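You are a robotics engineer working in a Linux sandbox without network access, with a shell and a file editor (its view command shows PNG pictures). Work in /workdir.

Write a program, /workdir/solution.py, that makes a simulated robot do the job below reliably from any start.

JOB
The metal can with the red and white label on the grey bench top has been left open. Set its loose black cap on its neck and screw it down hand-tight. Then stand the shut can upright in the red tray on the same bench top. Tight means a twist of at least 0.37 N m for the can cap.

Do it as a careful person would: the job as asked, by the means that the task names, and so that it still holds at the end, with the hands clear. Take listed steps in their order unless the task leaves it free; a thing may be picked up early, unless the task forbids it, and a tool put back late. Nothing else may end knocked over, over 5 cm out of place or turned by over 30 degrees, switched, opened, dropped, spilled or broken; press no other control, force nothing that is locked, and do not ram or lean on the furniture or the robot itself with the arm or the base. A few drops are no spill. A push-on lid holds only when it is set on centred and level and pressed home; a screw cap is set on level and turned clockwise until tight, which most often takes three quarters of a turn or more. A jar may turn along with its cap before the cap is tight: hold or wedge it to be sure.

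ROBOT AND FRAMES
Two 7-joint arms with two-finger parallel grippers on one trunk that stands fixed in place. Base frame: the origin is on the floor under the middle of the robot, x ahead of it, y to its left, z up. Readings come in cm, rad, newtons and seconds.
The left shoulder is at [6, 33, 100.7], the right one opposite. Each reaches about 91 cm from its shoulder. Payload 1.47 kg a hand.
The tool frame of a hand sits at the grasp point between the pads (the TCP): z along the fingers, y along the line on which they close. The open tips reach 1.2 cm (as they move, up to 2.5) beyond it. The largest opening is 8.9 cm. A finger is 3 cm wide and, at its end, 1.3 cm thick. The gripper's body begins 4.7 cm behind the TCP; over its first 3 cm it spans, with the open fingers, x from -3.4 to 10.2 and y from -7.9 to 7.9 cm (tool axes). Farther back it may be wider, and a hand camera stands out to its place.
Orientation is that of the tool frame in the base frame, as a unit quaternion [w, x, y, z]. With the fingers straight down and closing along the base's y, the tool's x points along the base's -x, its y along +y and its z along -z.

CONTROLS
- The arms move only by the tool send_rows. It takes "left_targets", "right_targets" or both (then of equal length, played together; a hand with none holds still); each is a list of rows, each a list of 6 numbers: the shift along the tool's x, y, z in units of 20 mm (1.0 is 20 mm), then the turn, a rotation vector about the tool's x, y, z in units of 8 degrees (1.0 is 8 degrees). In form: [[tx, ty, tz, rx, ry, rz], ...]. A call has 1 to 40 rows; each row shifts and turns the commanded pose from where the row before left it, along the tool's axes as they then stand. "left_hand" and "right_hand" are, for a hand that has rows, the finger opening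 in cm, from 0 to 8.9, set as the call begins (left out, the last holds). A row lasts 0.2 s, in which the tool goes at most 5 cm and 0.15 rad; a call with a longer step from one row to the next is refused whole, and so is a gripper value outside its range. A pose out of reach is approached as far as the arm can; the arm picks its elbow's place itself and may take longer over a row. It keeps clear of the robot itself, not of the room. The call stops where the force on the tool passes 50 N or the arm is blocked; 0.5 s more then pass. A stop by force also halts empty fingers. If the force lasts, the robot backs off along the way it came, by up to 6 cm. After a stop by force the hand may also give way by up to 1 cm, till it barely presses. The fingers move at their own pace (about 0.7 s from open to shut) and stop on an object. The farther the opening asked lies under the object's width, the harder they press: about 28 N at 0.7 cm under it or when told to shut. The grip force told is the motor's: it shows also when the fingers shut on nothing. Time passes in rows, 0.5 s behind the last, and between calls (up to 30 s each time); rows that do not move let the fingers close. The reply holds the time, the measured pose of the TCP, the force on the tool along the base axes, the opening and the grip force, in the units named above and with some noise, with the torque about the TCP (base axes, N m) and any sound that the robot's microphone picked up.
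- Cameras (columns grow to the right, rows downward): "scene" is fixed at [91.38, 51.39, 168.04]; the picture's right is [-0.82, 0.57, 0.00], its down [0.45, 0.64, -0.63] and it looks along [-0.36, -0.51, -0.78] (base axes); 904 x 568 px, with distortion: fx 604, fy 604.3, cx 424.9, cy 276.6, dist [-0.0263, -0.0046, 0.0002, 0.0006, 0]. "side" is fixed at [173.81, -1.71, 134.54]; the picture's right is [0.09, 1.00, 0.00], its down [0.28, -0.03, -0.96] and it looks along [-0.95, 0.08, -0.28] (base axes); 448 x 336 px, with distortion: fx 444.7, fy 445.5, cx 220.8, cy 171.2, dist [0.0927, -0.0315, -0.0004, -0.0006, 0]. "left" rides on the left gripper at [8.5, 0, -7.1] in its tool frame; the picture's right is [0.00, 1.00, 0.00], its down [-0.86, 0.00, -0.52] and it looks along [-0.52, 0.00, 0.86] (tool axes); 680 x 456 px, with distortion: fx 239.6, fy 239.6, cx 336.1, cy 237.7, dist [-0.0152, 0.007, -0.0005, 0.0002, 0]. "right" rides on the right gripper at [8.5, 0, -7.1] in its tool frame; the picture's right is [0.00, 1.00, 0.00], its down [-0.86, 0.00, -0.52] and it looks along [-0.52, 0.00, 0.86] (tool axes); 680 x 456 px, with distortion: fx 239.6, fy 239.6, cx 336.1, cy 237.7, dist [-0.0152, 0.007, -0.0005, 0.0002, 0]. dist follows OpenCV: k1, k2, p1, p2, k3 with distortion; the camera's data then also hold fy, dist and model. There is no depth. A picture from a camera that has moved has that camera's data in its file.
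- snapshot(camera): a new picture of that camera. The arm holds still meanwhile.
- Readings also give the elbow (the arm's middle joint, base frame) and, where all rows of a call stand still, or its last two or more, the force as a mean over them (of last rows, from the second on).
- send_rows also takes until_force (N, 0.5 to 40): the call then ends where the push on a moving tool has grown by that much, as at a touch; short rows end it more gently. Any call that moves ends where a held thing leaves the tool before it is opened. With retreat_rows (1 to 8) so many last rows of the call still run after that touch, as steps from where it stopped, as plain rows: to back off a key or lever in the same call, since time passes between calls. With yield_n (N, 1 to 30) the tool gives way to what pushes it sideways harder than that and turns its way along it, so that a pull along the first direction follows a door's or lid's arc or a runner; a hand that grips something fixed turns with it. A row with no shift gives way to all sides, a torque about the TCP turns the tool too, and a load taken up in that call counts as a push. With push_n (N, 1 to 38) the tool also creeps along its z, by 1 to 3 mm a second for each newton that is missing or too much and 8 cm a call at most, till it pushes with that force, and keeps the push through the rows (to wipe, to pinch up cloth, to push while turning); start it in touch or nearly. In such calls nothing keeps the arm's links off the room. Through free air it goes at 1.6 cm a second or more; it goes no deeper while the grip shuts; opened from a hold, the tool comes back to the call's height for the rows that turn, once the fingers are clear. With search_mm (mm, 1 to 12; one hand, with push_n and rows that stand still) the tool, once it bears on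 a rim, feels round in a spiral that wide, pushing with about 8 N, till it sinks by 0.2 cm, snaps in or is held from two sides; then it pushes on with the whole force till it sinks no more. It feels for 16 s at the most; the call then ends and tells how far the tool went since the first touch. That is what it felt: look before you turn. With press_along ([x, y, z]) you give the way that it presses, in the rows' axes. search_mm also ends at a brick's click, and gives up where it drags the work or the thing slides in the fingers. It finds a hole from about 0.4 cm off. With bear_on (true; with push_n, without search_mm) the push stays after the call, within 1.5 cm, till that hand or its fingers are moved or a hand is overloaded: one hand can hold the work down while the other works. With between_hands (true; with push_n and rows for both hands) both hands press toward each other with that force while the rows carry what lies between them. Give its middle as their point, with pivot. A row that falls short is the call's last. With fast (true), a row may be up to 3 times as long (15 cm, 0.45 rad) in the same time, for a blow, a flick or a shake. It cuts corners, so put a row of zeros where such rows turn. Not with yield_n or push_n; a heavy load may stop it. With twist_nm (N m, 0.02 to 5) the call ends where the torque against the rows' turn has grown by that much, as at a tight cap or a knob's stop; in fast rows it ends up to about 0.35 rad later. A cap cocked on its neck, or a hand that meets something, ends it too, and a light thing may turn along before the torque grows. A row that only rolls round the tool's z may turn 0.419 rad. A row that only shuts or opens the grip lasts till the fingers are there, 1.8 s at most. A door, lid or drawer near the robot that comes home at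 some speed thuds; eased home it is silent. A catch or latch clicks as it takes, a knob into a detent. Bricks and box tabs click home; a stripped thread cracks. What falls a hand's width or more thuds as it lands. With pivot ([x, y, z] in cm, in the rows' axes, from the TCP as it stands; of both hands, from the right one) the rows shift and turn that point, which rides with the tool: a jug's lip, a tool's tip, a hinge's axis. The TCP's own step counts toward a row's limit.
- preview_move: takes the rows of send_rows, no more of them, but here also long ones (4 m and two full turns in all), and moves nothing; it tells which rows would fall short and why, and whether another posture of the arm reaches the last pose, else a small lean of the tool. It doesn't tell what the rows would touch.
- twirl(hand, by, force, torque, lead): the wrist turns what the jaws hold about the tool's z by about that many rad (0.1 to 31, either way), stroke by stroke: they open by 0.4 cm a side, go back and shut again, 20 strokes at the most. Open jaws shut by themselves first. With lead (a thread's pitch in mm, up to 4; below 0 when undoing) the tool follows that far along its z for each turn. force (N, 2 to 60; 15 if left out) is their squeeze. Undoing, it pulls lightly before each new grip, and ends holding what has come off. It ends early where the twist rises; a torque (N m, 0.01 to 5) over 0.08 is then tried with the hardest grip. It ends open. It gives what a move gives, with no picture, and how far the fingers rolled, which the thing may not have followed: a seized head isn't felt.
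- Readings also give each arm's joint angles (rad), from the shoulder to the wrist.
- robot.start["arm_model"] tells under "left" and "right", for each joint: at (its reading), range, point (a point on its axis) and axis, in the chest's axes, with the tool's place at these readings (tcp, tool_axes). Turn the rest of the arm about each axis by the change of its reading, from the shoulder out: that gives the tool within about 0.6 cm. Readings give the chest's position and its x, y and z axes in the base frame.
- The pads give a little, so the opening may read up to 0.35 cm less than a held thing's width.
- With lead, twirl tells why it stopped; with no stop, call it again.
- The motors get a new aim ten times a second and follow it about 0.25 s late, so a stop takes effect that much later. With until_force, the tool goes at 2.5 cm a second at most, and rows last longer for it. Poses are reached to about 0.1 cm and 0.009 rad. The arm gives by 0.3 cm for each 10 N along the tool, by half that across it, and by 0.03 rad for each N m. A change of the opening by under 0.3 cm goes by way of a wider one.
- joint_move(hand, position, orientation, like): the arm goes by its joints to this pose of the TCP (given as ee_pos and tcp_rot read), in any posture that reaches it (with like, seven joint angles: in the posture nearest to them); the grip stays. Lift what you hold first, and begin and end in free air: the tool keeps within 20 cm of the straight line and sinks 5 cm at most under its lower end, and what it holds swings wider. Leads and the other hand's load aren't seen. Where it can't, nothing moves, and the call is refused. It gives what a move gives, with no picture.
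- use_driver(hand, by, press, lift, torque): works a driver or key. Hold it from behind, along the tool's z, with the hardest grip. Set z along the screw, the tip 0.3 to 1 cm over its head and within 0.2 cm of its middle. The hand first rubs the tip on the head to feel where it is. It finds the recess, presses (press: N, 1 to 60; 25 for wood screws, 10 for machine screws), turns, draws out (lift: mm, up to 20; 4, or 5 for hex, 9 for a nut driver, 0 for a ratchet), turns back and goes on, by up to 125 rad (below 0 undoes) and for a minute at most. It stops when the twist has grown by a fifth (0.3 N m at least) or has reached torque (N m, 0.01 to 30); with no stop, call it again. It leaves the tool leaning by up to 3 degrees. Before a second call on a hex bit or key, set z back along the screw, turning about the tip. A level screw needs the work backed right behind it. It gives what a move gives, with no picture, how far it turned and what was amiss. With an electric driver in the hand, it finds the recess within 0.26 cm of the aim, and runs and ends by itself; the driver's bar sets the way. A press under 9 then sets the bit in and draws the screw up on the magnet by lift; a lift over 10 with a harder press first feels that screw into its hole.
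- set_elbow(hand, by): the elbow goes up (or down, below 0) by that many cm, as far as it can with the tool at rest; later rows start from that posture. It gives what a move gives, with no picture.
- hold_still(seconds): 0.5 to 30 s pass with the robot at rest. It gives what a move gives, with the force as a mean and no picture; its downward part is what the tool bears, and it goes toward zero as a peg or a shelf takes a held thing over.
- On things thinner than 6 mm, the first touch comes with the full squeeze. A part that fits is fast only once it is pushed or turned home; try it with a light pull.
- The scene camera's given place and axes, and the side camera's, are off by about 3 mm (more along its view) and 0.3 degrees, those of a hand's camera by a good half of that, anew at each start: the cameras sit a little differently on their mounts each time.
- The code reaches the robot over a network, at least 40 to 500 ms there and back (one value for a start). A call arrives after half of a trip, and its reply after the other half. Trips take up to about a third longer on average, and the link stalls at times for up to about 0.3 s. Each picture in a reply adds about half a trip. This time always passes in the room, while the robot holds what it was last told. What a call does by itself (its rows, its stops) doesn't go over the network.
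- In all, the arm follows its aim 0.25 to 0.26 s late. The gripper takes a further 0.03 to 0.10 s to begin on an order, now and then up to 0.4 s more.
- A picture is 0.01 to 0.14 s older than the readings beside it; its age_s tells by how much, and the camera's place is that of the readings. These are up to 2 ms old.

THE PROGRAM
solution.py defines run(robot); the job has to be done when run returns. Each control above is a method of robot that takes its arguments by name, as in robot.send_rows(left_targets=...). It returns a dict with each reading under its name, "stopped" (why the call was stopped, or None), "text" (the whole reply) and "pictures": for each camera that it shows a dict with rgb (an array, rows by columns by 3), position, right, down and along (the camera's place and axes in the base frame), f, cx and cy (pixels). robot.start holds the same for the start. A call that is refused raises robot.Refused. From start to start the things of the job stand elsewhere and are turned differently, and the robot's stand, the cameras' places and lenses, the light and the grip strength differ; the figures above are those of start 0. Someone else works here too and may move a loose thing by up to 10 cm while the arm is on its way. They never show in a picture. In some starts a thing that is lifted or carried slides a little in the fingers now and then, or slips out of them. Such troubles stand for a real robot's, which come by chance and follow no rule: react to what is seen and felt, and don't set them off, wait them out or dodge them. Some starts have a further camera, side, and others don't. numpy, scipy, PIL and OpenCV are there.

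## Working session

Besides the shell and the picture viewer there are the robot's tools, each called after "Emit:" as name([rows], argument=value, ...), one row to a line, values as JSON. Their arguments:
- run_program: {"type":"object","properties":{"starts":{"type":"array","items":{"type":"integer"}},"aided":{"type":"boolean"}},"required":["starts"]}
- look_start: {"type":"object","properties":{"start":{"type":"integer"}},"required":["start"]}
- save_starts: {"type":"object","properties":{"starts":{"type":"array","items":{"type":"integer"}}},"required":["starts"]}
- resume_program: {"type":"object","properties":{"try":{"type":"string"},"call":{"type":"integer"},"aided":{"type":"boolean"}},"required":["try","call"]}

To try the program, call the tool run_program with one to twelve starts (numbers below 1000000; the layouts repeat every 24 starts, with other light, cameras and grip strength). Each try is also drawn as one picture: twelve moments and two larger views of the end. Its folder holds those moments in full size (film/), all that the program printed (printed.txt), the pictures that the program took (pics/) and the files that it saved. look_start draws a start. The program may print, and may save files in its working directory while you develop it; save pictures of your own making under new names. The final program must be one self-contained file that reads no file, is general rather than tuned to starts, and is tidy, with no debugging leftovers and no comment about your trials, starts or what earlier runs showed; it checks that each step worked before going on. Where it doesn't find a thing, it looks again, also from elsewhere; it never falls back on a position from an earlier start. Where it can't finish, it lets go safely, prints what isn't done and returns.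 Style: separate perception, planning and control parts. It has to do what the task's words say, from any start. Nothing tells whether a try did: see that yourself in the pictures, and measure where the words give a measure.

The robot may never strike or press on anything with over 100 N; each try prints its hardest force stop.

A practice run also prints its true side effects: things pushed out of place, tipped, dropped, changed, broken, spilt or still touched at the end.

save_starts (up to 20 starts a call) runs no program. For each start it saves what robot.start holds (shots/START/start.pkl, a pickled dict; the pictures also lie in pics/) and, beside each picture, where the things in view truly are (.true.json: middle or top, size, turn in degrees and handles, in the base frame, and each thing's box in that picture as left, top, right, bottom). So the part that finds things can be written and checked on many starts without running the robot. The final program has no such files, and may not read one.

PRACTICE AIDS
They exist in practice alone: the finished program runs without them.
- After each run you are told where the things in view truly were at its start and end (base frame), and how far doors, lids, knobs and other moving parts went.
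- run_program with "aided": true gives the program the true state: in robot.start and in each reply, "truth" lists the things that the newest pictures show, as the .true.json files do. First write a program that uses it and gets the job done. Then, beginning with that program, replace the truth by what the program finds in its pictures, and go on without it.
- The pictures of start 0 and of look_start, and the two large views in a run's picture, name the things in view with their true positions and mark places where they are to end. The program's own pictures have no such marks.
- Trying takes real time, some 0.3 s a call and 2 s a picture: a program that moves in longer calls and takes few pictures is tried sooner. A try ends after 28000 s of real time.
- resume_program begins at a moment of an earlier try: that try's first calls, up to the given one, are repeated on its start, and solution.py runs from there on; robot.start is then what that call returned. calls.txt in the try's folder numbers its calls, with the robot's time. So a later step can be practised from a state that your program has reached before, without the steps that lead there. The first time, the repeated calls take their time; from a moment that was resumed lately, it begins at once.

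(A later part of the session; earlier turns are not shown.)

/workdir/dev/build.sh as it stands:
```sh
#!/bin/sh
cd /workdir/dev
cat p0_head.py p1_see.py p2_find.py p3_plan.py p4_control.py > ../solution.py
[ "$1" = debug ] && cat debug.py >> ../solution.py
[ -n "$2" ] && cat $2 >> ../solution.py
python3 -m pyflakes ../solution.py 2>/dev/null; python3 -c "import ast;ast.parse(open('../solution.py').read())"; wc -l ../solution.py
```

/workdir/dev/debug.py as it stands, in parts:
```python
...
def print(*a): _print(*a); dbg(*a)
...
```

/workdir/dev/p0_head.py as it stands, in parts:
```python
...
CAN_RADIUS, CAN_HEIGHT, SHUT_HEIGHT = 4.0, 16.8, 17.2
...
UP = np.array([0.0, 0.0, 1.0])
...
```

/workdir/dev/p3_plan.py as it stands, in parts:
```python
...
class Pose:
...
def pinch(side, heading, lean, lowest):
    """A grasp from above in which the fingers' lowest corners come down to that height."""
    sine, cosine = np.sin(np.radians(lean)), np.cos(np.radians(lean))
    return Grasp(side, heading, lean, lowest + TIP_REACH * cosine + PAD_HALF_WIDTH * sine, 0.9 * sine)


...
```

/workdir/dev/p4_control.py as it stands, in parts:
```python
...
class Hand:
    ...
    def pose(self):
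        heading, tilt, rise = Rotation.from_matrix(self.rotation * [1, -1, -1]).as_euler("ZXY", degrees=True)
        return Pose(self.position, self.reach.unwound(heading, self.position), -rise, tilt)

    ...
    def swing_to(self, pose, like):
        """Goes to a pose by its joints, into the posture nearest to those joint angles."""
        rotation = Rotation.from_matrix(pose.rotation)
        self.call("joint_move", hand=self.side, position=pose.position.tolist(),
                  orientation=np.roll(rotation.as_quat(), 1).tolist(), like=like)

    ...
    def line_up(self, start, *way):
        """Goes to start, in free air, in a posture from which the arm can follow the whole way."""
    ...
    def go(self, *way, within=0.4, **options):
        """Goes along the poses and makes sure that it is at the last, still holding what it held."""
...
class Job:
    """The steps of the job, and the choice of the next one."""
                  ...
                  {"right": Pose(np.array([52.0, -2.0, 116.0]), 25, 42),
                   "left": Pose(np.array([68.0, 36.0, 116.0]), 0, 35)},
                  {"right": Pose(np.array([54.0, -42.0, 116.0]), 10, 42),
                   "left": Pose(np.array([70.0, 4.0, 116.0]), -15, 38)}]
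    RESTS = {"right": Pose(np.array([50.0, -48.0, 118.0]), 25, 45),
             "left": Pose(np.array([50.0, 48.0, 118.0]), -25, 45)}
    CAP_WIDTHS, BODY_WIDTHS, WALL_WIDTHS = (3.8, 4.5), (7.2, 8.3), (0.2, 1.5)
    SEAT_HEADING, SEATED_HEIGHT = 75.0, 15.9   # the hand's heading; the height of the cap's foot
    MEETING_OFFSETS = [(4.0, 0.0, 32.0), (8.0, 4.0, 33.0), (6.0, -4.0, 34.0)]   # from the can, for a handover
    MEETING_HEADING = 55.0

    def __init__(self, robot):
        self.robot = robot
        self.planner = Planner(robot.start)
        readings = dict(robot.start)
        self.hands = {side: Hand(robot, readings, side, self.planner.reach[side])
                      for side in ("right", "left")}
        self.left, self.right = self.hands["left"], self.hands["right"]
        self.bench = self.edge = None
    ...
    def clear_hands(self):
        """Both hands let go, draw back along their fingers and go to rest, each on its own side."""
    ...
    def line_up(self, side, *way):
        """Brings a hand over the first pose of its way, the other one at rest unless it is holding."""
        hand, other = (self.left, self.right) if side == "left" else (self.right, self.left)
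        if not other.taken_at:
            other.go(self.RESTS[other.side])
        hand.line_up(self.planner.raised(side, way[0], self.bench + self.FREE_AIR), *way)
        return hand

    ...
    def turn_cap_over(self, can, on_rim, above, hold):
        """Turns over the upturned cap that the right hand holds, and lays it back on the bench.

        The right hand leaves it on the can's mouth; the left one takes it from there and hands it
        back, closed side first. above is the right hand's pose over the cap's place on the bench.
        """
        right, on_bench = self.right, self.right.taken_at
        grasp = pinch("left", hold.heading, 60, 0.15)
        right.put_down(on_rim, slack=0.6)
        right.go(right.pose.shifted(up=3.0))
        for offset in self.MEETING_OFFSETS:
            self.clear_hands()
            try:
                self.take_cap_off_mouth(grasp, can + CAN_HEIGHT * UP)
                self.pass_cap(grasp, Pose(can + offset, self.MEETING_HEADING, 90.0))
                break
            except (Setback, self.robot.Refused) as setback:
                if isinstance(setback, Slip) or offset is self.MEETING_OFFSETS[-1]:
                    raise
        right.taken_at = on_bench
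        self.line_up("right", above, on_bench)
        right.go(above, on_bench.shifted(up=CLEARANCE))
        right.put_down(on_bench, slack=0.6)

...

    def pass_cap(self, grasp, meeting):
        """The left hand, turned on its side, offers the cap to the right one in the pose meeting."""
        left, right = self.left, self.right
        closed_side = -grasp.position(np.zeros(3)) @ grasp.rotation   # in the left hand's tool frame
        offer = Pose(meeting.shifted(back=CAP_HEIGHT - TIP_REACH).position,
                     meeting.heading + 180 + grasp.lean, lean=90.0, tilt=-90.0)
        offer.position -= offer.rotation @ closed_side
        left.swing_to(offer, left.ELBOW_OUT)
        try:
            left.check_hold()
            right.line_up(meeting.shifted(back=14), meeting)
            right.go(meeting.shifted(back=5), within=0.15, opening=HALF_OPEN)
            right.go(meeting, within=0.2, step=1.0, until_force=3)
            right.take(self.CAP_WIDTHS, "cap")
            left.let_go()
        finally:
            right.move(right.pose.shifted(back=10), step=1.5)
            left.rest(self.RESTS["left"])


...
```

Emit:
run_program(starts=[502,504,505,508,514,522,523,524], aided=true)

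```text
start 502: the program ran to its end; ended at 1090 s after 504 calls; force stops 0; side effects: stock/cap was dropped, not set down; picture: runs/072_start502/film.png
truly, at the start (base frame, cm): empty cement can middle [78.1, -7.9, 88.4], turned -88.0 degrees; red parts tray middle [80.8, 11.0, 84.2], turned -102.0 degrees
truly, at the end (base frame, cm): empty cement can middle [70.7, -23.1, 88.4], turned -89.0 degrees; red parts tray middle [80.8, 11.0, 84.2], turned -102.0 degrees; can cap middle [70.8, -22.0, 97.6], turned 153.0 degrees
truly, parts that move: left out button slides from 0 (shut) to 4 (open) mm: -0 at the start, -0 to -0 on the way, -0 at the end; left in button slides from 0 (shut) to 4 (open) mm: -0 at the start, -0 to -0 on the way, -0 at the end; right out button slides from 0 (shut) to 4 (open) mm: -0 at the start, -0 to -0 on the way, -0 at the end; right in button slides from 0 (shut) to 4 (open) mm: -0 at the start, -0 to -0 on the way, -0 at the end; reset button slides from 0 (shut) to 4 (open) mm: -0 at the start, -0 to -0 on the way, -0 at the end
Setback: what the right hand held has slipped
DROP row 6 of 11 at [ 71.26 -37.89 102.34]
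Setback: fake
DROP row 6 of 11 at [ 71.32 -36.54 102.3 ]
Setback: fake
DROP row 6 of 11 at [ 71.86 -30.23 102.35]
Setback: fake
CAP [68.4, -22.2, 80.8] 180
INJECT refusal
Setback: it found no way there; nothing moved
Setback: the can is no longer where it was
Setback: the can is no longer where it was
Setback: the can is no longer where it was
Not done: the cap is not screwed tight and the can is not in the tray.

start 504: the program ran to its end; ended at 641 s after 337 calls; force stops 0; side effects: stock/cap was dropped, not set down; picture: runs/072_start504/film.png
truly, at the start (base frame, cm): empty cement can middle [78.3, -5.5, 88.4], turned -178.0 degrees; red parts tray middle [73.1, 27.4, 84.2], turned 119.0 degrees
truly, at the end (base frame, cm): empty cement can middle [67.3, -29.8, 88.4], turned -178.0 degrees; red parts tray middle [73.1, 27.4, 84.2], turned 119.0 degrees; can cap middle [67.5, -29.4, 97.6], turned 31.0 degrees
truly, parts that move: left out button slides from 0 (shut) to 4 (open) mm: -0 at the start, -0 to -0 on the way, -0 at the end; right out button slides from 0 (shut) to 4 (open) mm: -0 at the start, -0 to -0 on the way, -0 at the end; left in button slides from 0 (shut) to 4 (open) mm: -0 at the start, -0 to -0 on the way, -0 at the end; right in button slides from 0 (shut) to 4 (open) mm: -0 at the start, -0 to -0 on the way, -0 at the end
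DROP row 5 of 11 at [ 70.86 -20.28  99.02]
Setback: fake
DROP row 6 of 10 at [ 70.49 -20.07 102.13]
Setback: fake
CAP [71.9, -14.0, 80.8] 180
Setback: it found no way there; nothing moved
Setback: the can is no longer where it was
Setback: the can is no longer where it was
Setback: the can is no longer where it was
Not done: the cap is not screwed tight and the can is not in the tray.

start 505: the program ran to its end; ended at 540 s after 267 calls; force stops 0; side effects: none; picture: runs/072_start505/film.png
truly, at the start (base frame, cm): empty cement can middle [58.4, -11.5, 88.4], turned -2.0 degrees; red parts tray middle [65.3, 37.9, 84.2], turned -22.0 degrees
truly, at the end (base frame, cm): empty cement can middle [65.2, 37.8, 88.8], turned -5.0 degrees; red parts tray middle [65.3, 37.9, 84.2], turned -22.0 degrees; can cap middle [65.2, 37.8, 96.8], turned 10.0 degrees
truly, parts that move: left out button slides from 0 (shut) to 4 (open) mm: -0 at the start, -0 to -0 on the way, -0 at the end; enabling button slides from 0 (shut) to 4 (open) mm: -0 at the start, -0 to -0 on the way, -0 at the end; mode switch turns from 0 (shut) to 60 (open) degrees: 0 at the start, 0 to 0 on the way, 0 at the end
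DROP row 6 of 11 at [ 66.98 -25.03 102.26]
Setback: fake
CAP [60.7, -28.0, 80.8] 180
INJECT refusal
PASSED w 4.15 cap in tool [0.15 0.06 1.85] tilt 90
The cap is tightened to 0.65 N m.
Done: the can is shut tight and stands in the tray.

start 508: the program ran to its end; ended at 939 s after 482 calls; force stops 0; side effects: stock/cap was dropped, not set down; picture: runs/072_start508/film.png
truly, at the start (base frame, cm): empty cement can middle [88.1, -1.5, 88.4], turned -7.0 degrees; red parts tray middle [70.9, 22.6, 84.2], turned -43.0 degrees
truly, at the end (base frame, cm): empty cement can middle [70.9, 22.5, 88.8], turned -14.0 degrees; red parts tray middle [70.9, 22.6, 84.2], turned -43.0 degrees; can cap middle [70.9, 22.5, 96.8], turned -174.0 degrees
truly, parts that move: left out button slides from 0 (shut) to 4 (open) mm: -0 at the start, -0 to -0 on the way, -0 at the end; left in button slides from 0 (shut) to 4 (open) mm: -0 at the start, -0 to -0 on the way, -0 at the end; right out button slides from 0 (shut) to 4 (open) mm: -0 at the start, -0 to -0 on the way, -0 at the end; right in button slides from 0 (shut) to 4 (open) mm: -0 at the start, -0 to -0 on the way, -0 at the end; reset button slides from 0 (shut) to 4 (open) mm: -0 at the start, -0 to -0 on the way, -0 at the end
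DROP row 5 of 10 at [ 69.74 -15.72  98.62]
Setback: fake
DROP row 5 of 10 at [ 69.38 -15.46  99.04]
Setback: fake
DROP row 6 of 13 at [ 69.88 -26.76 102.42]
Setback: fake
CAP [68.3, -21.4, 80.8] 180
Setback: what the right hand held has slipped
INJECT miss
PASSED w 4.11 cap in tool [-0.04 -0.05  1.42] tilt 92
The cap is tightened to 0.69 N m.
Done: the can is shut tight and stands in the tray.

start 514: the program ran to its end; ended at 1400 s after 738 calls; force stops 0; side effects: none; picture: runs/072_start514/film.png
truly, at the start (base frame, cm): empty cement can middle [73.4, -10.2, 88.4], turned -84.0 degrees; red parts tray middle [70.0, 6.5, 84.2], turned 8.0 degrees; can cap middle [67.0, -20.0, 80.8], turned -90.0 degrees
truly, at the end (base frame, cm): empty cement can middle [70.2, 6.5, 88.8], turned -90.0 degrees; red parts tray middle [70.0, 6.5, 84.2], turned 8.0 degrees; can cap middle [70.2, 6.5, 96.8], turned -103.0 degrees
truly, parts that move: left out button slides from 0 (shut) to 4 (open) mm: -0 at the start, -0 to -0 on the way, -0 at the end; left in button slides from 0 (shut) to 4 (open) mm: -0 at the start, -0 to -0 on the way, -0 at the end; right out button slides from 0 (shut) to 4 (open) mm: -0 at the start, -0 to -0 on the way, -0 at the end; right in button slides from 0 (shut) to 4 (open) mm: -0 at the start, -0 to -0 on the way, -0 at the end; enabling button slides from 0 (shut) to 4 (open) mm: -0 at the start, -0 to -0 on the way, -0 at the end; reset button slides from 0 (shut) to 4 (open) mm: -0 at the start, -0 to -0 on the way, -0 at the end
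DROP row 6 of 11 at [ 65.12 -30.96 102.34]
Setback: fake
CAP [61.3, -27.9, 82.1] 90
INJECT refusal
PASSED w 4.19 cap in tool [-0.06 -0.04  1.55] tilt 90
Setback: what the right hand held has slipped
PASSED w 4.2 cap in tool [0.12 0.02 2.06] tilt 90
Setback: what the right hand held has slipped
PASSED w 4.18 cap in tool [ 0.09 -0.06  1.94] tilt 90
Setback: what the right hand held has slipped
PASSED w 4.16 cap in tool [0.07 0.01 1.64] tilt 90
The cap is tightened to 0.62 N m.
Done: the can is shut tight and stands in the tray.

start 522: the program ran to its end; ended at 548 s after 231 calls; force stops 0; side effects: stock/cap on the floor; stock/cap was dropped, not set down; picture: runs/072_start522/film.png
truly, at the start (base frame, cm): empty cement can middle [77.5, -6.4, 88.4], turned -7.0 degrees; red parts tray middle [70.8, 30.5, 84.2], turned 23.0 degrees
truly, at the end (base frame, cm): empty cement can middle [66.9, -6.9, 88.4], turned -8.0 degrees; red parts tray middle [70.8, 30.5, 84.2], turned 23.0 degrees
truly, parts that move: left out button slides from 0 (shut) to 4 (open) mm: -0 at the start, -0 to -0 on the way, -0 at the end
DROP row 6 of 10 at [ 70.35 -20.21 102.04]
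Setback: fake
DROP row 5 of 10 at [ 69.67 -19.24  98.92]
Setback: fake
DROP row 4 of 10 at [ 70.24 -18.79  95.88]
Setback: fake
Setback: could not find the can, its cap or the tray
Setback: could not find the can, its cap or the tray
Setback: could not find the can, its cap or the tray
Not done: the cap is not screwed tight and the can is not in the tray.

start 523: the program ran to its end; ended at 862 s after 467 calls; force stops 0; side effects: stock/cap was dropped, not set down; picture: runs/072_start523/film.png
truly, at the start (base frame, cm): empty cement can middle [73.2, -9.8, 88.4], turned -109.0 degrees; red parts tray middle [74.0, 10.7, 84.2], turned -151.0 degrees
truly, at the end (base frame, cm): empty cement can middle [74.0, 10.5, 88.8], turned -119.0 degrees; red parts tray middle [74.0, 10.7, 84.2], turned -151.0 degrees; can cap middle [74.0, 10.5, 96.8], turned 130.0 degrees
truly, parts that move: left out button slides from 0 (shut) to 4 (open) mm: -0 at the start, -0 to -0 on the way, -0 at the end; left in button slides from 0 (shut) to 4 (open) mm: -0 at the start, -0 to -0 on the way, -0 at the end; right out button slides from 0 (shut) to 4 (open) mm: -0 at the start, -0 to -0 on the way, -0 at the end; right in button slides from 0 (shut) to 4 (open) mm: -0 at the start, -0 to -0 on the way, -0 at the end
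DROP row 4 of 10 at [ 71.1  -20.06  95.63]
Setback: fake
DROP row 6 of 10 at [ 70.47 -18.99 102.3 ]
Setback: fake
DROP row 4 of 12 at [ 69.81 -29.18  95.45]
Setback: fake
DROP row 5 of 12 at [ 70.1  -27.72  99.01]
Setback: fake
CAP [65.9, -21.5, 80.8] 180
INJECT refusal
PASSED w 4.16 cap in tool [ 0.02 -0.03  1.53] tilt 91
The cap is tightened to 0.64 N m.
Done: the can is shut tight and stands in the tray.

start 524: the program ran to its end; ended at 817 s after 401 calls; force stops 0; side effects: stock/cap was dropped, not set down; picture: runs/072_start524/film.png
truly, at the start (base frame, cm): empty cement can middle [80.6, 3.9, 88.4], turned -59.0 degrees; red parts tray middle [67.6, 31.8, 84.2], turned -152.0 degrees; can cap middle [67.0, -25.0, 80.8], turned -90.0 degrees
truly, at the end (base frame, cm): empty cement can middle [67.4, 31.9, 88.8], turned -59.0 degrees; red parts tray middle [67.6, 31.8, 84.2], turned -152.0 degrees; can cap middle [67.4, 31.9, 96.8], turned 63.0 degrees
truly, parts that move: left out button slides from 0 (shut) to 4 (open) mm: -0 at the start, -0 to -0 on the way, -0 at the end; enabling button slides from 0 (shut) to 4 (open) mm: -0 at the start, -0 to -0 on the way, -0 at the end; mode switch turns from 0 (shut) to 60 (open) degrees: 0 at the start, 0 to 0 on the way, 0 at the end
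DROP row 6 of 14 at [ 67.2  -25.08 102.04]
Setback: fake
DROP row 6 of 14 at [ 67.12 -25.23 102.33]
Setback: fake
DROP row 4 of 16 at [ 57.53 -34.72  95.76]
Setback: fake
CAP [56.1, -33.0, 82.1] 90
INJECT refusal
PASSED w 4.17 cap in tool [ 0.01 -0.04  1.6 ] tilt 90
The cap is tightened to 0.62 N m.
Done: the can is shut tight and stands in the tray.
```

```bash
cd /workdir; for s in 502 504 505 508 514 523 524; do echo == $s; grep -B3 -A1 "REFUSED\|^== pass_cap" runs/072_start$s/log.txt | grep "REFUSED\|l send_ 4\|l joint" | cut -c1-200; done; for s in 502 504 505 508 514; do echo $s; grep -A1 "snap left" runs/072_start$s/log.txt | grep -c xx; sed -n '/^== turn_cap_over/,/^== pass_cap/p' runs/072_start$s/log.txt | grep "TRUE\|find_thing"| cut -c1-100 | head -8; done
```

```text
== 502
  #373 [831] l send_ 4  p=[ 70.23 -21.79 109.48] F=[0. 1. 0.] Tz=0.03 w=4.19 q=[ 0.2  1.2  1.5  0.9 -2.   1.   0.9] ez=110  
  #393 [876] l send_ 4 {'left_hand': 0.0} p=[ 70.28 -22.02  99.46] F=[1. 0. 1.] Tz=0.0 w=4.17 q=[ 0.2  1.3  1.4  1.1 -2.1  0.9  1.1] ez=108  
  #394 [878] l send_ 4  p=[ 70.23 -22.1  109.31] F=[0. 0. 0.] Tz=0.0 w=4.17 q=[ 0.2  1.2  1.4  0.9 -2.   0.9  0.9] ez=111  
  REFUSED joint_move [ 80.  -15.8 113. ] it found no way there; nothing moved
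  #412 [919] l send_ 4 {'left_hand': 0.0} p=[ 70.4  -21.83  99.62] F=[-0.  0. -0.] Tz=0.02 w=4.12 q=[ 0.2  1.3  1.4  1.1 -2.1  0.9  1.1] ez=108  
  #413 [920] l send_ 4  p=[ 70.2  -21.87 109.23] F=[ 0. -1. -0.] Tz=0.04 w=4.11 q=[ 0.2  1.2  1.5  1.  -2.   1.   1. ] ez=111  
  REFUSED joint_move [ 78.  -23.8 114. ] it found no way there; nothing moved
== 504
  #207 [401] l send_ 4 {'left_hand': 0.0} p=[ 66.59 -29.48  99.44] F=[-0. -0. -0.] Tz=0.02 w=4.1 q=[ 0.5  1.3  1.3  0.8 -2.1  0.9  1.1] ez=107  
  #208 [402] l send_ 4  p=[ 66.63 -29.42 109.47] F=[-0.  1. -1.] Tz=-0.04 w=4.1 q=[ 0.7  1.3  1.4  0.4 -1.9  0.9  0.8] ez=108  
  REFUSED joint_move [ 72.6 -26.7 112. ] it found no way there; nothing moved
  #230 [442] l send_ 4 {'left_hand': 0.0} p=[ 66.6  -29.43  99.32] F=[-0.  0. -0.] Tz=-0.03 w=4.1 q=[ 0.4  1.3  1.3  0.8 -2.1  0.9  1.1] ez=106  
  #231 [444] l send_ 4  p=[ 66.47 -29.39 109.59] F=[-0. -1. -0.] Tz=0.06 w=4.1 q=[ 0.6  1.3  1.4  0.5 -2.   1.   0.8] ez=109  
  REFUSED joint_move [ 76.6 -22.7 113. ] it found no way there; nothing moved
  #250 [482] l send_ 4 {'left_hand': 0.0} p=[ 66.48 -29.26  99.33] F=[ 1.  0. -0.] Tz=0.0 w=4.15 q=[ 0.4  1.3  1.3  0.8 -2.1  0.9  1.1] ez=107  
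  #251 [483] l send_ 4  p=[ 66.38 -29.61 109.48] F=[-1.  0. -0.] Tz=0.04 w=4.15 q=[ 0.7  1.3  1.3  0.4 -1.9  0.9  0.8] ez=108  
  REFUSED joint_move [ 74.6 -30.7 114. ] it found no way there; nothing moved
== 505
  #99 [198] l send_ 4  p=[ 57.61 -10.07 109.51] F=[ 0.  1. -0.] Tz=-0.01 w=4.1 q=[-0.5  1.   1.7  1.9 -2.   1.   1.3] ez=118  
  #120 [237] l send_ 4  p=[ 57.75 -11.17 109.56] F=[ 1.  0. -0.] Tz=-0.02 w=4.04 q=[-0.4  1.   1.7  1.8 -2.   1.1  1.3] ez=118  
  #121 [241] l joint 0  p=[ 67.82  -4.23 113.09] F=[-0.  0.  0.] Tz=-0.01 w=4.04 q=[-0.6  1.2  1.7  1.8  0.5 -0.1 -0.2] ez=111  
== 508
  #292 [569] l send_ 4 {'left_hand': 0.0} p=[64.11 -2.67 99.4 ] F=[-0.  0.  0.] Tz=0.0 w=4.13 q=[-0.6  1.2  1.6  2.  -2.2  0.9  1.3] ez=111  
  #293 [571] l send_ 4  p=[ 63.91  -2.65 109.44] F=[-0.  1.  0.] Tz=0.02 w=4.13 q=[-0.6  1.1  1.8  1.9 -2.   1.   1.1] ez=114  
  #294 [575] l joint 0  p=[ 70.01   0.01 112.02] F=[-1. -1. -1.] Tz=0.0 w=4.13 q=[-0.7  1.2  1.6  1.8  0.5  0.  -0.2] ez=111  
  #323 [637] l send_ 4 {'left_hand': 0.0} p=[63.77 -2.6  99.47] F=[0. 1. 0.] Tz=-0.02 w=4.12 q=[-0.6  1.2  1.6  2.  -2.2  0.9  1.3] ez=112  
  #324 [639] l send_ 4  p=[ 63.69  -2.58 109.52] F=[ 0.  1. -0.] Tz=-0.04 w=4.12 q=[-0.6  1.1  1.8  1.9 -2.   1.   1.1] ez=114  
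  #325 [643] l joint 0  p=[ 74.04   4.11 113.09] F=[-0. -1. -0.] Tz=-0.01 w=4.12 q=[-0.7  1.2  1.6  1.6  0.6  0.2 -0.2] ez=112  
== 514
  #209 [435] l send_ 4 {'left_hand': 0.0} p=[ 64.61 -13.56  99.42] F=[ 1.  0. -0.] Tz=-0.04 w=4.16 q=[ 0.1  0.9  1.2  1.5 -2.   1.2  1.7] ez=117  
  #210 [436] l send_ 4  p=[ 64.6  -13.73 109.36] F=[0. 1. 1.] Tz=-0.05 w=4.16 q=[ 0.1  0.8  1.2  1.4 -1.8  1.3  1.5] ez=119  
  #228 [471] l send_ 4 {'left_hand': 0.0} p=[ 65.07 -13.54  99.49] F=[ 0. -1. -0.] Tz=0.0 w=4.13 q=[ 0.1  0.9  1.2  1.5 -2.   1.2  1.7] ez=116  
  #229 [473] l send_ 4  p=[ 64.81 -13.6  109.55] F=[ 1.  1. -0.] Tz=0.01 w=4.13 q=[ 0.1  0.8  1.2  1.3 -1.8  1.3  1.5] ez=119  
  REFUSED joint_move [ 74.1  -7.3 113. ] it found no way there; nothing moved
  #249 [509] l send_ 4 {'left_hand': 0.0} p=[ 65.01 -13.37  99.44] F=[-0. -0.  0.] Tz=0.02 w=4.16 q=[ 0.1  0.9  1.2  1.5 -2.   1.2  1.7] ez=117  
  #250 [510] l send_ 4  p=[ 64.85 -13.6  109.44] F=[ 0. -0.  1.] Tz=0.06 w=4.16 q=[ 0.1  0.8  1.2  1.3 -1.8  1.3  1.5] ez=119  
  #251 [515] l joint 0  p=[ 72.13 -15.31 114.01] F=[-0. -0. -0.] Tz=0.01 w=4.07 q=[-0.1  1.2  1.5  1.3  0.4 -0.  -0. ] ez=111  
  #396 [791] l send_ 4 {'left_hand': 0.0} p=[ 63.95 -14.37  99.51] F=[-0.  1. -0.] Tz=0.0 w=4.12 q=[ 0.1  1.   1.2  1.5 -2.   1.3  1.7] ez=116  
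  #397 [793] l send_ 4  p=[ 63.74 -14.52 109.55] F=[ 0.  0. -1.] Tz=0.02 w=4.12 q=[ 0.1  0.9  1.3  1.4 -1.9  1.4  1.5] ez=118  
  #398 [797] l joint 0  p=[ 70.16 -11.21 112.02] F=[-0. -0.  0.] Tz=-0.01 w=4.02 q=[-0.3  1.3  1.6  1.6  0.4 -0.1 -0.1] ez=110  
  #499 [989] l send_ 4  p=[ 60.92 -13.13 109.33] F=[0. 0. 0.] Tz=-0.01 w=4.07 q=[-0.2  0.9  1.5  1.7 -1.9  1.1  1.4] ez=119  
  #500 [993] l joint 0  p=[ 66.46 -10.77 111.95] F=[ 0. -0. -0.] Tz=0.0 w=4.05 q=[-0.4  1.3  1.6  1.7  0.3 -0.2  0. ] ez=110  
  #569 [1129] l send_ 4 {'left_hand': 0.0} p=[ 60.59 -13.71  99.46] F=[ 0. -0.  0.] Tz=0.01 w=4.2 q=[-0.2  0.9  1.3  1.7 -2.   1.   1.6] ez=118  
  #570 [1130] l send_ 4  p=[ 60.52 -13.94 109.36] F=[-0. -0. -0.] Tz=-0.01 w=4.2 q=[-0.2  0.8  1.4  1.6 -1.9  1.1  1.4] ez=120  
  #571 [1134] l joint 0  p=[ 66.45 -10.86 112.01] F=[ 0.  1. -1.] Tz=0.01 w=4.11 q=[-0.4  1.3  1.6  1.7  0.3 -0.2  0. ] ez=110  
== 523
  #291 [545] l send_ 4 {'left_hand': 0.0} p=[64.32 -9.89 99.4 ] F=[-1.  1.  1.] Tz=-0.02 w=4.08 q=[-0.3  1.1  1.5  1.8 -2.2  1.1  1.5] ez=114  
  #292 [546] l send_ 4  p=[ 64.37  -9.88 109.45] F=[-0. -0. -0.] Tz=0.02 w=4.08 q=[-0.3  1.   1.6  1.6 -2.   1.1  1.3] ez=117  
  #312 [581] l send_ 4 {'left_hand': 0.0} p=[64.34 -9.81 99.48] F=[ 0. -0.  2.] Tz=0.03 w=4.09 q=[-0.3  1.   1.4  1.7 -2.1  1.   1.5] ez=116  
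  #313 [582] l send_ 4  p=[ 64.32  -9.86 109.37] F=[-1.  1.  0.] Tz=0.01 w=4.09 q=[-0.3  0.9  1.5  1.6 -1.9  1.1  1.4] ez=118  
  #314 [586] l joint 0  p=[ 74.18  -2.64 113.  ] F=[-1. -0.  0.] Tz=0.02 w=4.09 q=[-0.5  1.2  1.5  1.5  0.5  0.1 -0.1] ez=112  
== 524
  #234 [502] l send_ 4 {'left_hand': 0.0} p=[61.93 -0.67 99.3 ] F=[-1.  1. -1.] Tz=0.02 w=4.16 q=[-0.7  1.3  1.7  2.1 -2.2  1.   1.3] ez=110  
  #235 [504] l send_ 4  p=[ 62.01  -0.66 109.33] F=[-0.  0. -0.] Tz=0.0 w=4.16 q=[-0.7  1.2  1.8  2.  -2.   1.1  1.1] ez=113  
  #254 [539] l send_ 4 {'left_hand': 0.0} p=[62.21 -0.76 99.4 ] F=[ 1.  0. -0.] Tz=-0.02 w=4.13 q=[-0.7  1.3  1.7  2.1 -2.3  1.   1.3] ez=110  
  #255 [541] l send_ 4  p=[ 62.27  -0.71 109.39] F=[ 0. -0.  0.] Tz=0.02 w=4.13 q=[-0.7  1.2  1.8  2.  -2.   1.1  1.1] ez=113  
  #256 [545] l joint 0  p=[ 71.86   6.26 113.03] F=[ 1. -0.  0.] Tz=-0.01 w=4.11 q=[-0.8  1.2  1.6  1.7  0.5  0.2 -0.1] ez=112  
502
0
        TRUE can cap [70.9, -23.0, 97.6] 179 144.0
        TRUE can cap [71.0, -22.0, 97.6] 180 146.0
      find_thing -> [ 70.97 -22.11  96.8 ] (0.1s)
        TRUE can cap [71.0, -22.2, 97.6] 179 146.0
        TRUE can cap [71.0, -22.2, 107.7] 179 145.0
504
0
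        TRUE can cap [67.3, -29.8, 97.6] 179 31.0
      find_thing -> [ 67.29 -29.81  96.79] (0.1s)
        TRUE can cap [67.3, -29.7, 107.6] 179 31.0
505
0
        TRUE can cap [58.6, -11.3, 97.6] 179 -15.0
        TRUE can cap [58.5, -10.3, 97.6] 180 -15.0
      find_thing -> [ 58.4  -10.44  96.83] (0.1s)
        TRUE can cap [58.4, -10.6, 97.6] 180 -17.0
        TRUE can cap [58.4, -10.5, 107.6] 180 -17.0
508
0
        TRUE can cap [64.7, -3.1, 97.6] 180 118.0
      find_thing -> [64.63 -3.11 96.8 ] (0.0s)
        TRUE can cap [64.5, -3.0, 107.6] 180 118.0
514
0
        TRUE can cap [65.0, -14.6, 97.6] 180 93.0
        TRUE can cap [65.5, -13.7, 97.7] 175 93.0
        TRUE can cap [65.5, -13.7, 97.6] 180 93.0
        TRUE ment can [64.8, -14.6, 88.4] 0 -85.0
      find_thing -> [ 65.48 -13.65  96.81] (0.0s)
        TRUE can cap [65.6, -13.7, 107.6] 180 92.0
        TRUE can cap [64.8, -14.4, 97.7] 177 -85.0
        TRUE can cap [64.8, -14.4, 97.6] 180 -85.0
```

```bash
cd /workdir/dev; python3 - <<'E'
def sub(f,a,b):
    s=open(f).read(); assert a in s,(f,a); open(f,'w').write(s.replace(a,b))
sub('p4_control.py','''    MEETING_OFFSETS = [(4.0, 0.0, 32.0), (8.0, 4.0, 33.0), (6.0, -4.0, 34.0)]   # from the can, for a handover
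    MEETING_HEADING = 55.0
''','''    MEETINGS = [(69.0, -2.0), (72.0, 2.0), (66.0, -5.0)]   # x and y at which the cap may change hands
    MEETING_HEIGHT, MEETING_HEADING = 32.0, 55.0
''')
sub('p4_control.py','''        for offset in self.MEETING_OFFSETS:
''','''        for place in self.MEETINGS:
''')
sub('p4_control.py','''                self.pass_cap(grasp, Pose(can + offset, self.MEETING_HEADING, 90.0))
''','''                self.pass_cap(grasp, np.append(place, self.bench + self.MEETING_HEIGHT))
''')
sub('p4_control.py','''offset is self.MEETING_OFFSETS[-1]''','''place is self.MEETINGS[-1]''')
sub('p4_control.py','''    def pass_cap(self, grasp, meeting):
        """The left hand, turned on its side, offers the cap to the right one in the pose meeting."""
        left, right = self.left, self.right
''','''    def pass_cap(self, grasp, place):
        """The left hand, turned on its side, offers the cap to the right one at that place."""
        left, right = self.left, self.right
        meeting = Pose(place, self.MEETING_HEADING, 90.0)
''')
sub('p4_control.py','''        left.swing_to(offer, left.ELBOW_OUT)
''','''        left.go(Pose(place - (5.0, 0.0, 2.5), -25.0, grasp.lean))
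        left.swing_to(offer, left.ELBOW_OUT)
''')
E
cat > exp37.py <<'E'
def experiment(spy):
    job=Job(spy); job.clear_hands(); job.bench=80.0; L,R=job.left,job.right
    R.take=lambda *a:None
    for x,y,hd in [(60,-13.2,-15),(67.3,-29.8,-25),(71,-22,-25),(65,-14,-5),(58,-20,-25),(58,-5,-45),(65,-13,-40),(62,5,-10),(70,-25,-15),(63,-20,-5)]:
        can=np.array([x,y,80.]); mouth=can+CAN_HEIGHT*UP; grasp=pinch('left',hd,60,0.15); out=[]
        for place in job.MEETINGS:
            try:
                job.line_up('left',grasp.pose(mouth,back=8,up=6),grasp.pose(mouth,up=10)); L.go(grasp.pose(mouth,up=4)); L.go(grasp.pose(mouth,up=10))
                job.pass_cap(grasp,np.append(place,112.)); out.append('ok')
            except (Setback,spy.Refused) as e: out.append(str(e))
            job.clear_hands()
        print(x,y,hd,out)
E
./build.sh debug exp37.py
```

```text
1717 ../solution.py
```

Emit:
run_program(starts=[518], aided=true)

```text
start 518: the program ran to its end; ended at 1179 s after 600 calls; force stops 0; side effects: none; picture: runs/073_start518/film.png
truly, at the start (base frame, cm): empty cement can middle [79.8, 9.1, 88.4], turned 152.0 degrees; red parts tray middle [67.0, 30.9, 84.2], turned -78.0 degrees
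truly, at the end (base frame, cm): empty cement can middle [79.8, 9.1, 88.4], turned 152.0 degrees; red parts tray middle [67.0, 30.9, 84.2], turned -78.0 degrees
truly, parts that move: left out button slides from 0 (shut) to 4 (open) mm: -0 at the start, -0 to -0 on the way, -0 at the end; right out button slides from 0 (shut) to 4 (open) mm: -0 at the start, -0 to -0 on the way, -0 at the end; left in button slides from 0 (shut) to 4 (open) mm: -0 at the start, -0 to -0 on the way, -0 at the end; right in button slides from 0 (shut) to 4 (open) mm: -0 at the start, -0 to -0 on the way, -0 at the end
60 -13.2 -15 ['ok', 'ok', 'ok']
67.3 -29.8 -25 ['ok', 'ok', 'ok']
71 -22 -25 ['ok', 'ok', 'ok']
65 -14 -5 ['ok', 'ok', 'ok']
58 -20 -25 ['ok', 'ok', 'ok']
58 -5 -45 ['ok', 'ok', 'ok']
65 -13 -40 ['ok', 'ok', 'ok']
62 5 -10 ['ok', 'ok', 'ok']
70 -25 -15 ['ok', 'ok', 'ok']
63 -20 -5 ['ok', 'ok', 'ok']
```

```bash
cd /workdir/dev; ls; cat build.sh; wc -l p*.py; cat exp36.py; ls /workdir
```

```text
base.py
brief.sh
build.sh
debug.py
dl.py
ds.py
exp1.py
exp10.py
exp11.py
exp12.py
exp13.py
exp14.py
exp15.py
exp16.py
exp17.py
exp18.py
exp19.py
exp2.py
exp20.py
exp21.py
exp22.py
exp23.py
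exp24.py
exp25.py
exp26.py
exp27.py
exp28.py
exp29.py
exp3.py
exp30.py
exp31.py
exp32.py
exp33.py
exp34.py
exp35.py
exp36.py
exp37.py
exp4.py
exp5.py
exp6.py
exp7.py
exp8.py
exp9.py
falls.py
final_v1.py
final_v2.py
final_v3.py
final_v4.py
final_v5.py
fing.py
jumps.py
kin.py
layouts.pkl
load.py
mkways.py
p0_head.py
p1_see.py
p1_see.v9
p2_find.py
p2_find.v1
p2_find.v2
p2_find.v3
p2_find.v6
p2_find.v9
p3_plan.py
p3_plan.v1
p3_plan.v10
p3_plan.v2
p3_plan.v3
p3_plan.v6
p3_plan.v7
p3_plan.v8
p3_plan.v9
p4_control.py
p4_control.v10
p4_control.v2
p4_control.v3
p4_control.v4
p4_control.v5
p4_control.v6
p4_control.v8
p4_control.v9
prof.py
reach.py
sheet.py
slides.py
slips.py
stuck.py
t1.py
t_488.py
t_488b.py
t_cal.py
t_close.py
t_close2.py
t_find.py
t_find2.py
t_h.py
t_held.py
t_held2.py
t_held3.py
t_ho.py
t_in.py
t_k.py
t_kin.py
t_kin2.py
t_kin3.py
t_lie.py
t_lie2.py
t_lie3.py
t_lie4.py
t_plan.py
t_rand.py
t_rand2.py
t_rand3.py
t_rand4.py
t_right.py
t_right2.py
t_rim.py
t_rim2.py
t_side.py
t_side2.py
t_side3.py
t_side4.py
t_survey.py
t_survey2.py
t_tm.py
t_tray.py
t_tray2.py
t_up.py
t_up2.py
t_up3.py
t_up4.py
t_v.py
t_wp.py
unused.py
v1.py
v10.py
v11.py
v2.py
v3.py
v4.py
v5.py
v6.py
v7.py
v8.py
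v9.py
ways.pkl
#!/bin/sh
cd /workdir/dev
cat p0_head.py p1_see.py p2_find.py p3_plan.py p4_control.py > ../solution.py
[ "$1" = debug ] && cat debug.py >> ../solution.py
[ -n "$2" ] && cat $2 >> ../solution.py
python3 -m pyflakes ../solution.py 2>/dev/null; python3 -c "import ast;ast.parse(open('../solution.py').read())"; wc -l ../solution.py
   57 p0_head.py
  127 p1_see.py
  451 p2_find.py
  438 p3_plan.py
  570 p4_control.py
   33 prof.py
 1676 total
def experiment(spy):
    job=Job(spy); rng=np.random.default_rng(int(abs(spy.start['left_ee_pos'][0]*100)))
    go=job.right.go; n=[0]
    def fake_go(*way,**kw):
        h=job.right
        if kw.get('step')==3.5 and h.taken_at and spy.known['can cap']['tilt']<20 and n[0]<4 and not getattr(job,'had',0):
            rows=h.rows(way,3.5); k=int(rng.integers(4,7))
            h.send(rows[:k]); p=h.position
            h.send(rows[k:k+2]+[h.STILL]*8,opening=HALF_OPEN); spy.hold_still(seconds=3)
            h.taken_at=None; n[0]+=1
            print('DROP row',k,'of',len(rows),'at',p)
            raise Slip('fake')
        if spy.known.get('can cap',{}).get('tilt',0)>20 and not getattr(job,'had',0):
            job.had=1; print('CAP',spy.known['can cap']['centre'],spy.known['can cap']['tilt'])
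        go(*way,**kw)
    job.right.go=fake_go
    pc=job.pass_cap
    def pass_cap(*a):
        pc(*a); h=job.right
        spy.snapshot(camera='right'); t=spy.known['can cap']
        print('PASSED w',h.width,'cap in tool',(np.array(t['centre'])-h.position)@h.rotation,'tilt',t['tilt'])
    job.pass_cap=pass_cap
    mode=int(rng.integers(0,2)); left_swing=job.left.swing_to; take=job.right.take; used=[0]
    def swing_to(pose,like):
        if mode==0 and pose.tilt==-90 and not used[0]:
            used[0]=1; print('INJECT refusal'); raise spy.Refused('fake')
        left_swing(pose,like)
    def fake_take(widths,thing):
        if mode==1 and job.right.pose.lean>80 and not used[0]:
            used[0]=1; print('INJECT miss'); raise Setback('fake miss')
        take(widths,thing)
    job.left.swing_to=swing_to; job.right.take=fake_take
    job.run()
__pycache__
dev
pics
runs
shots
solution.py
start0
summ.py
```

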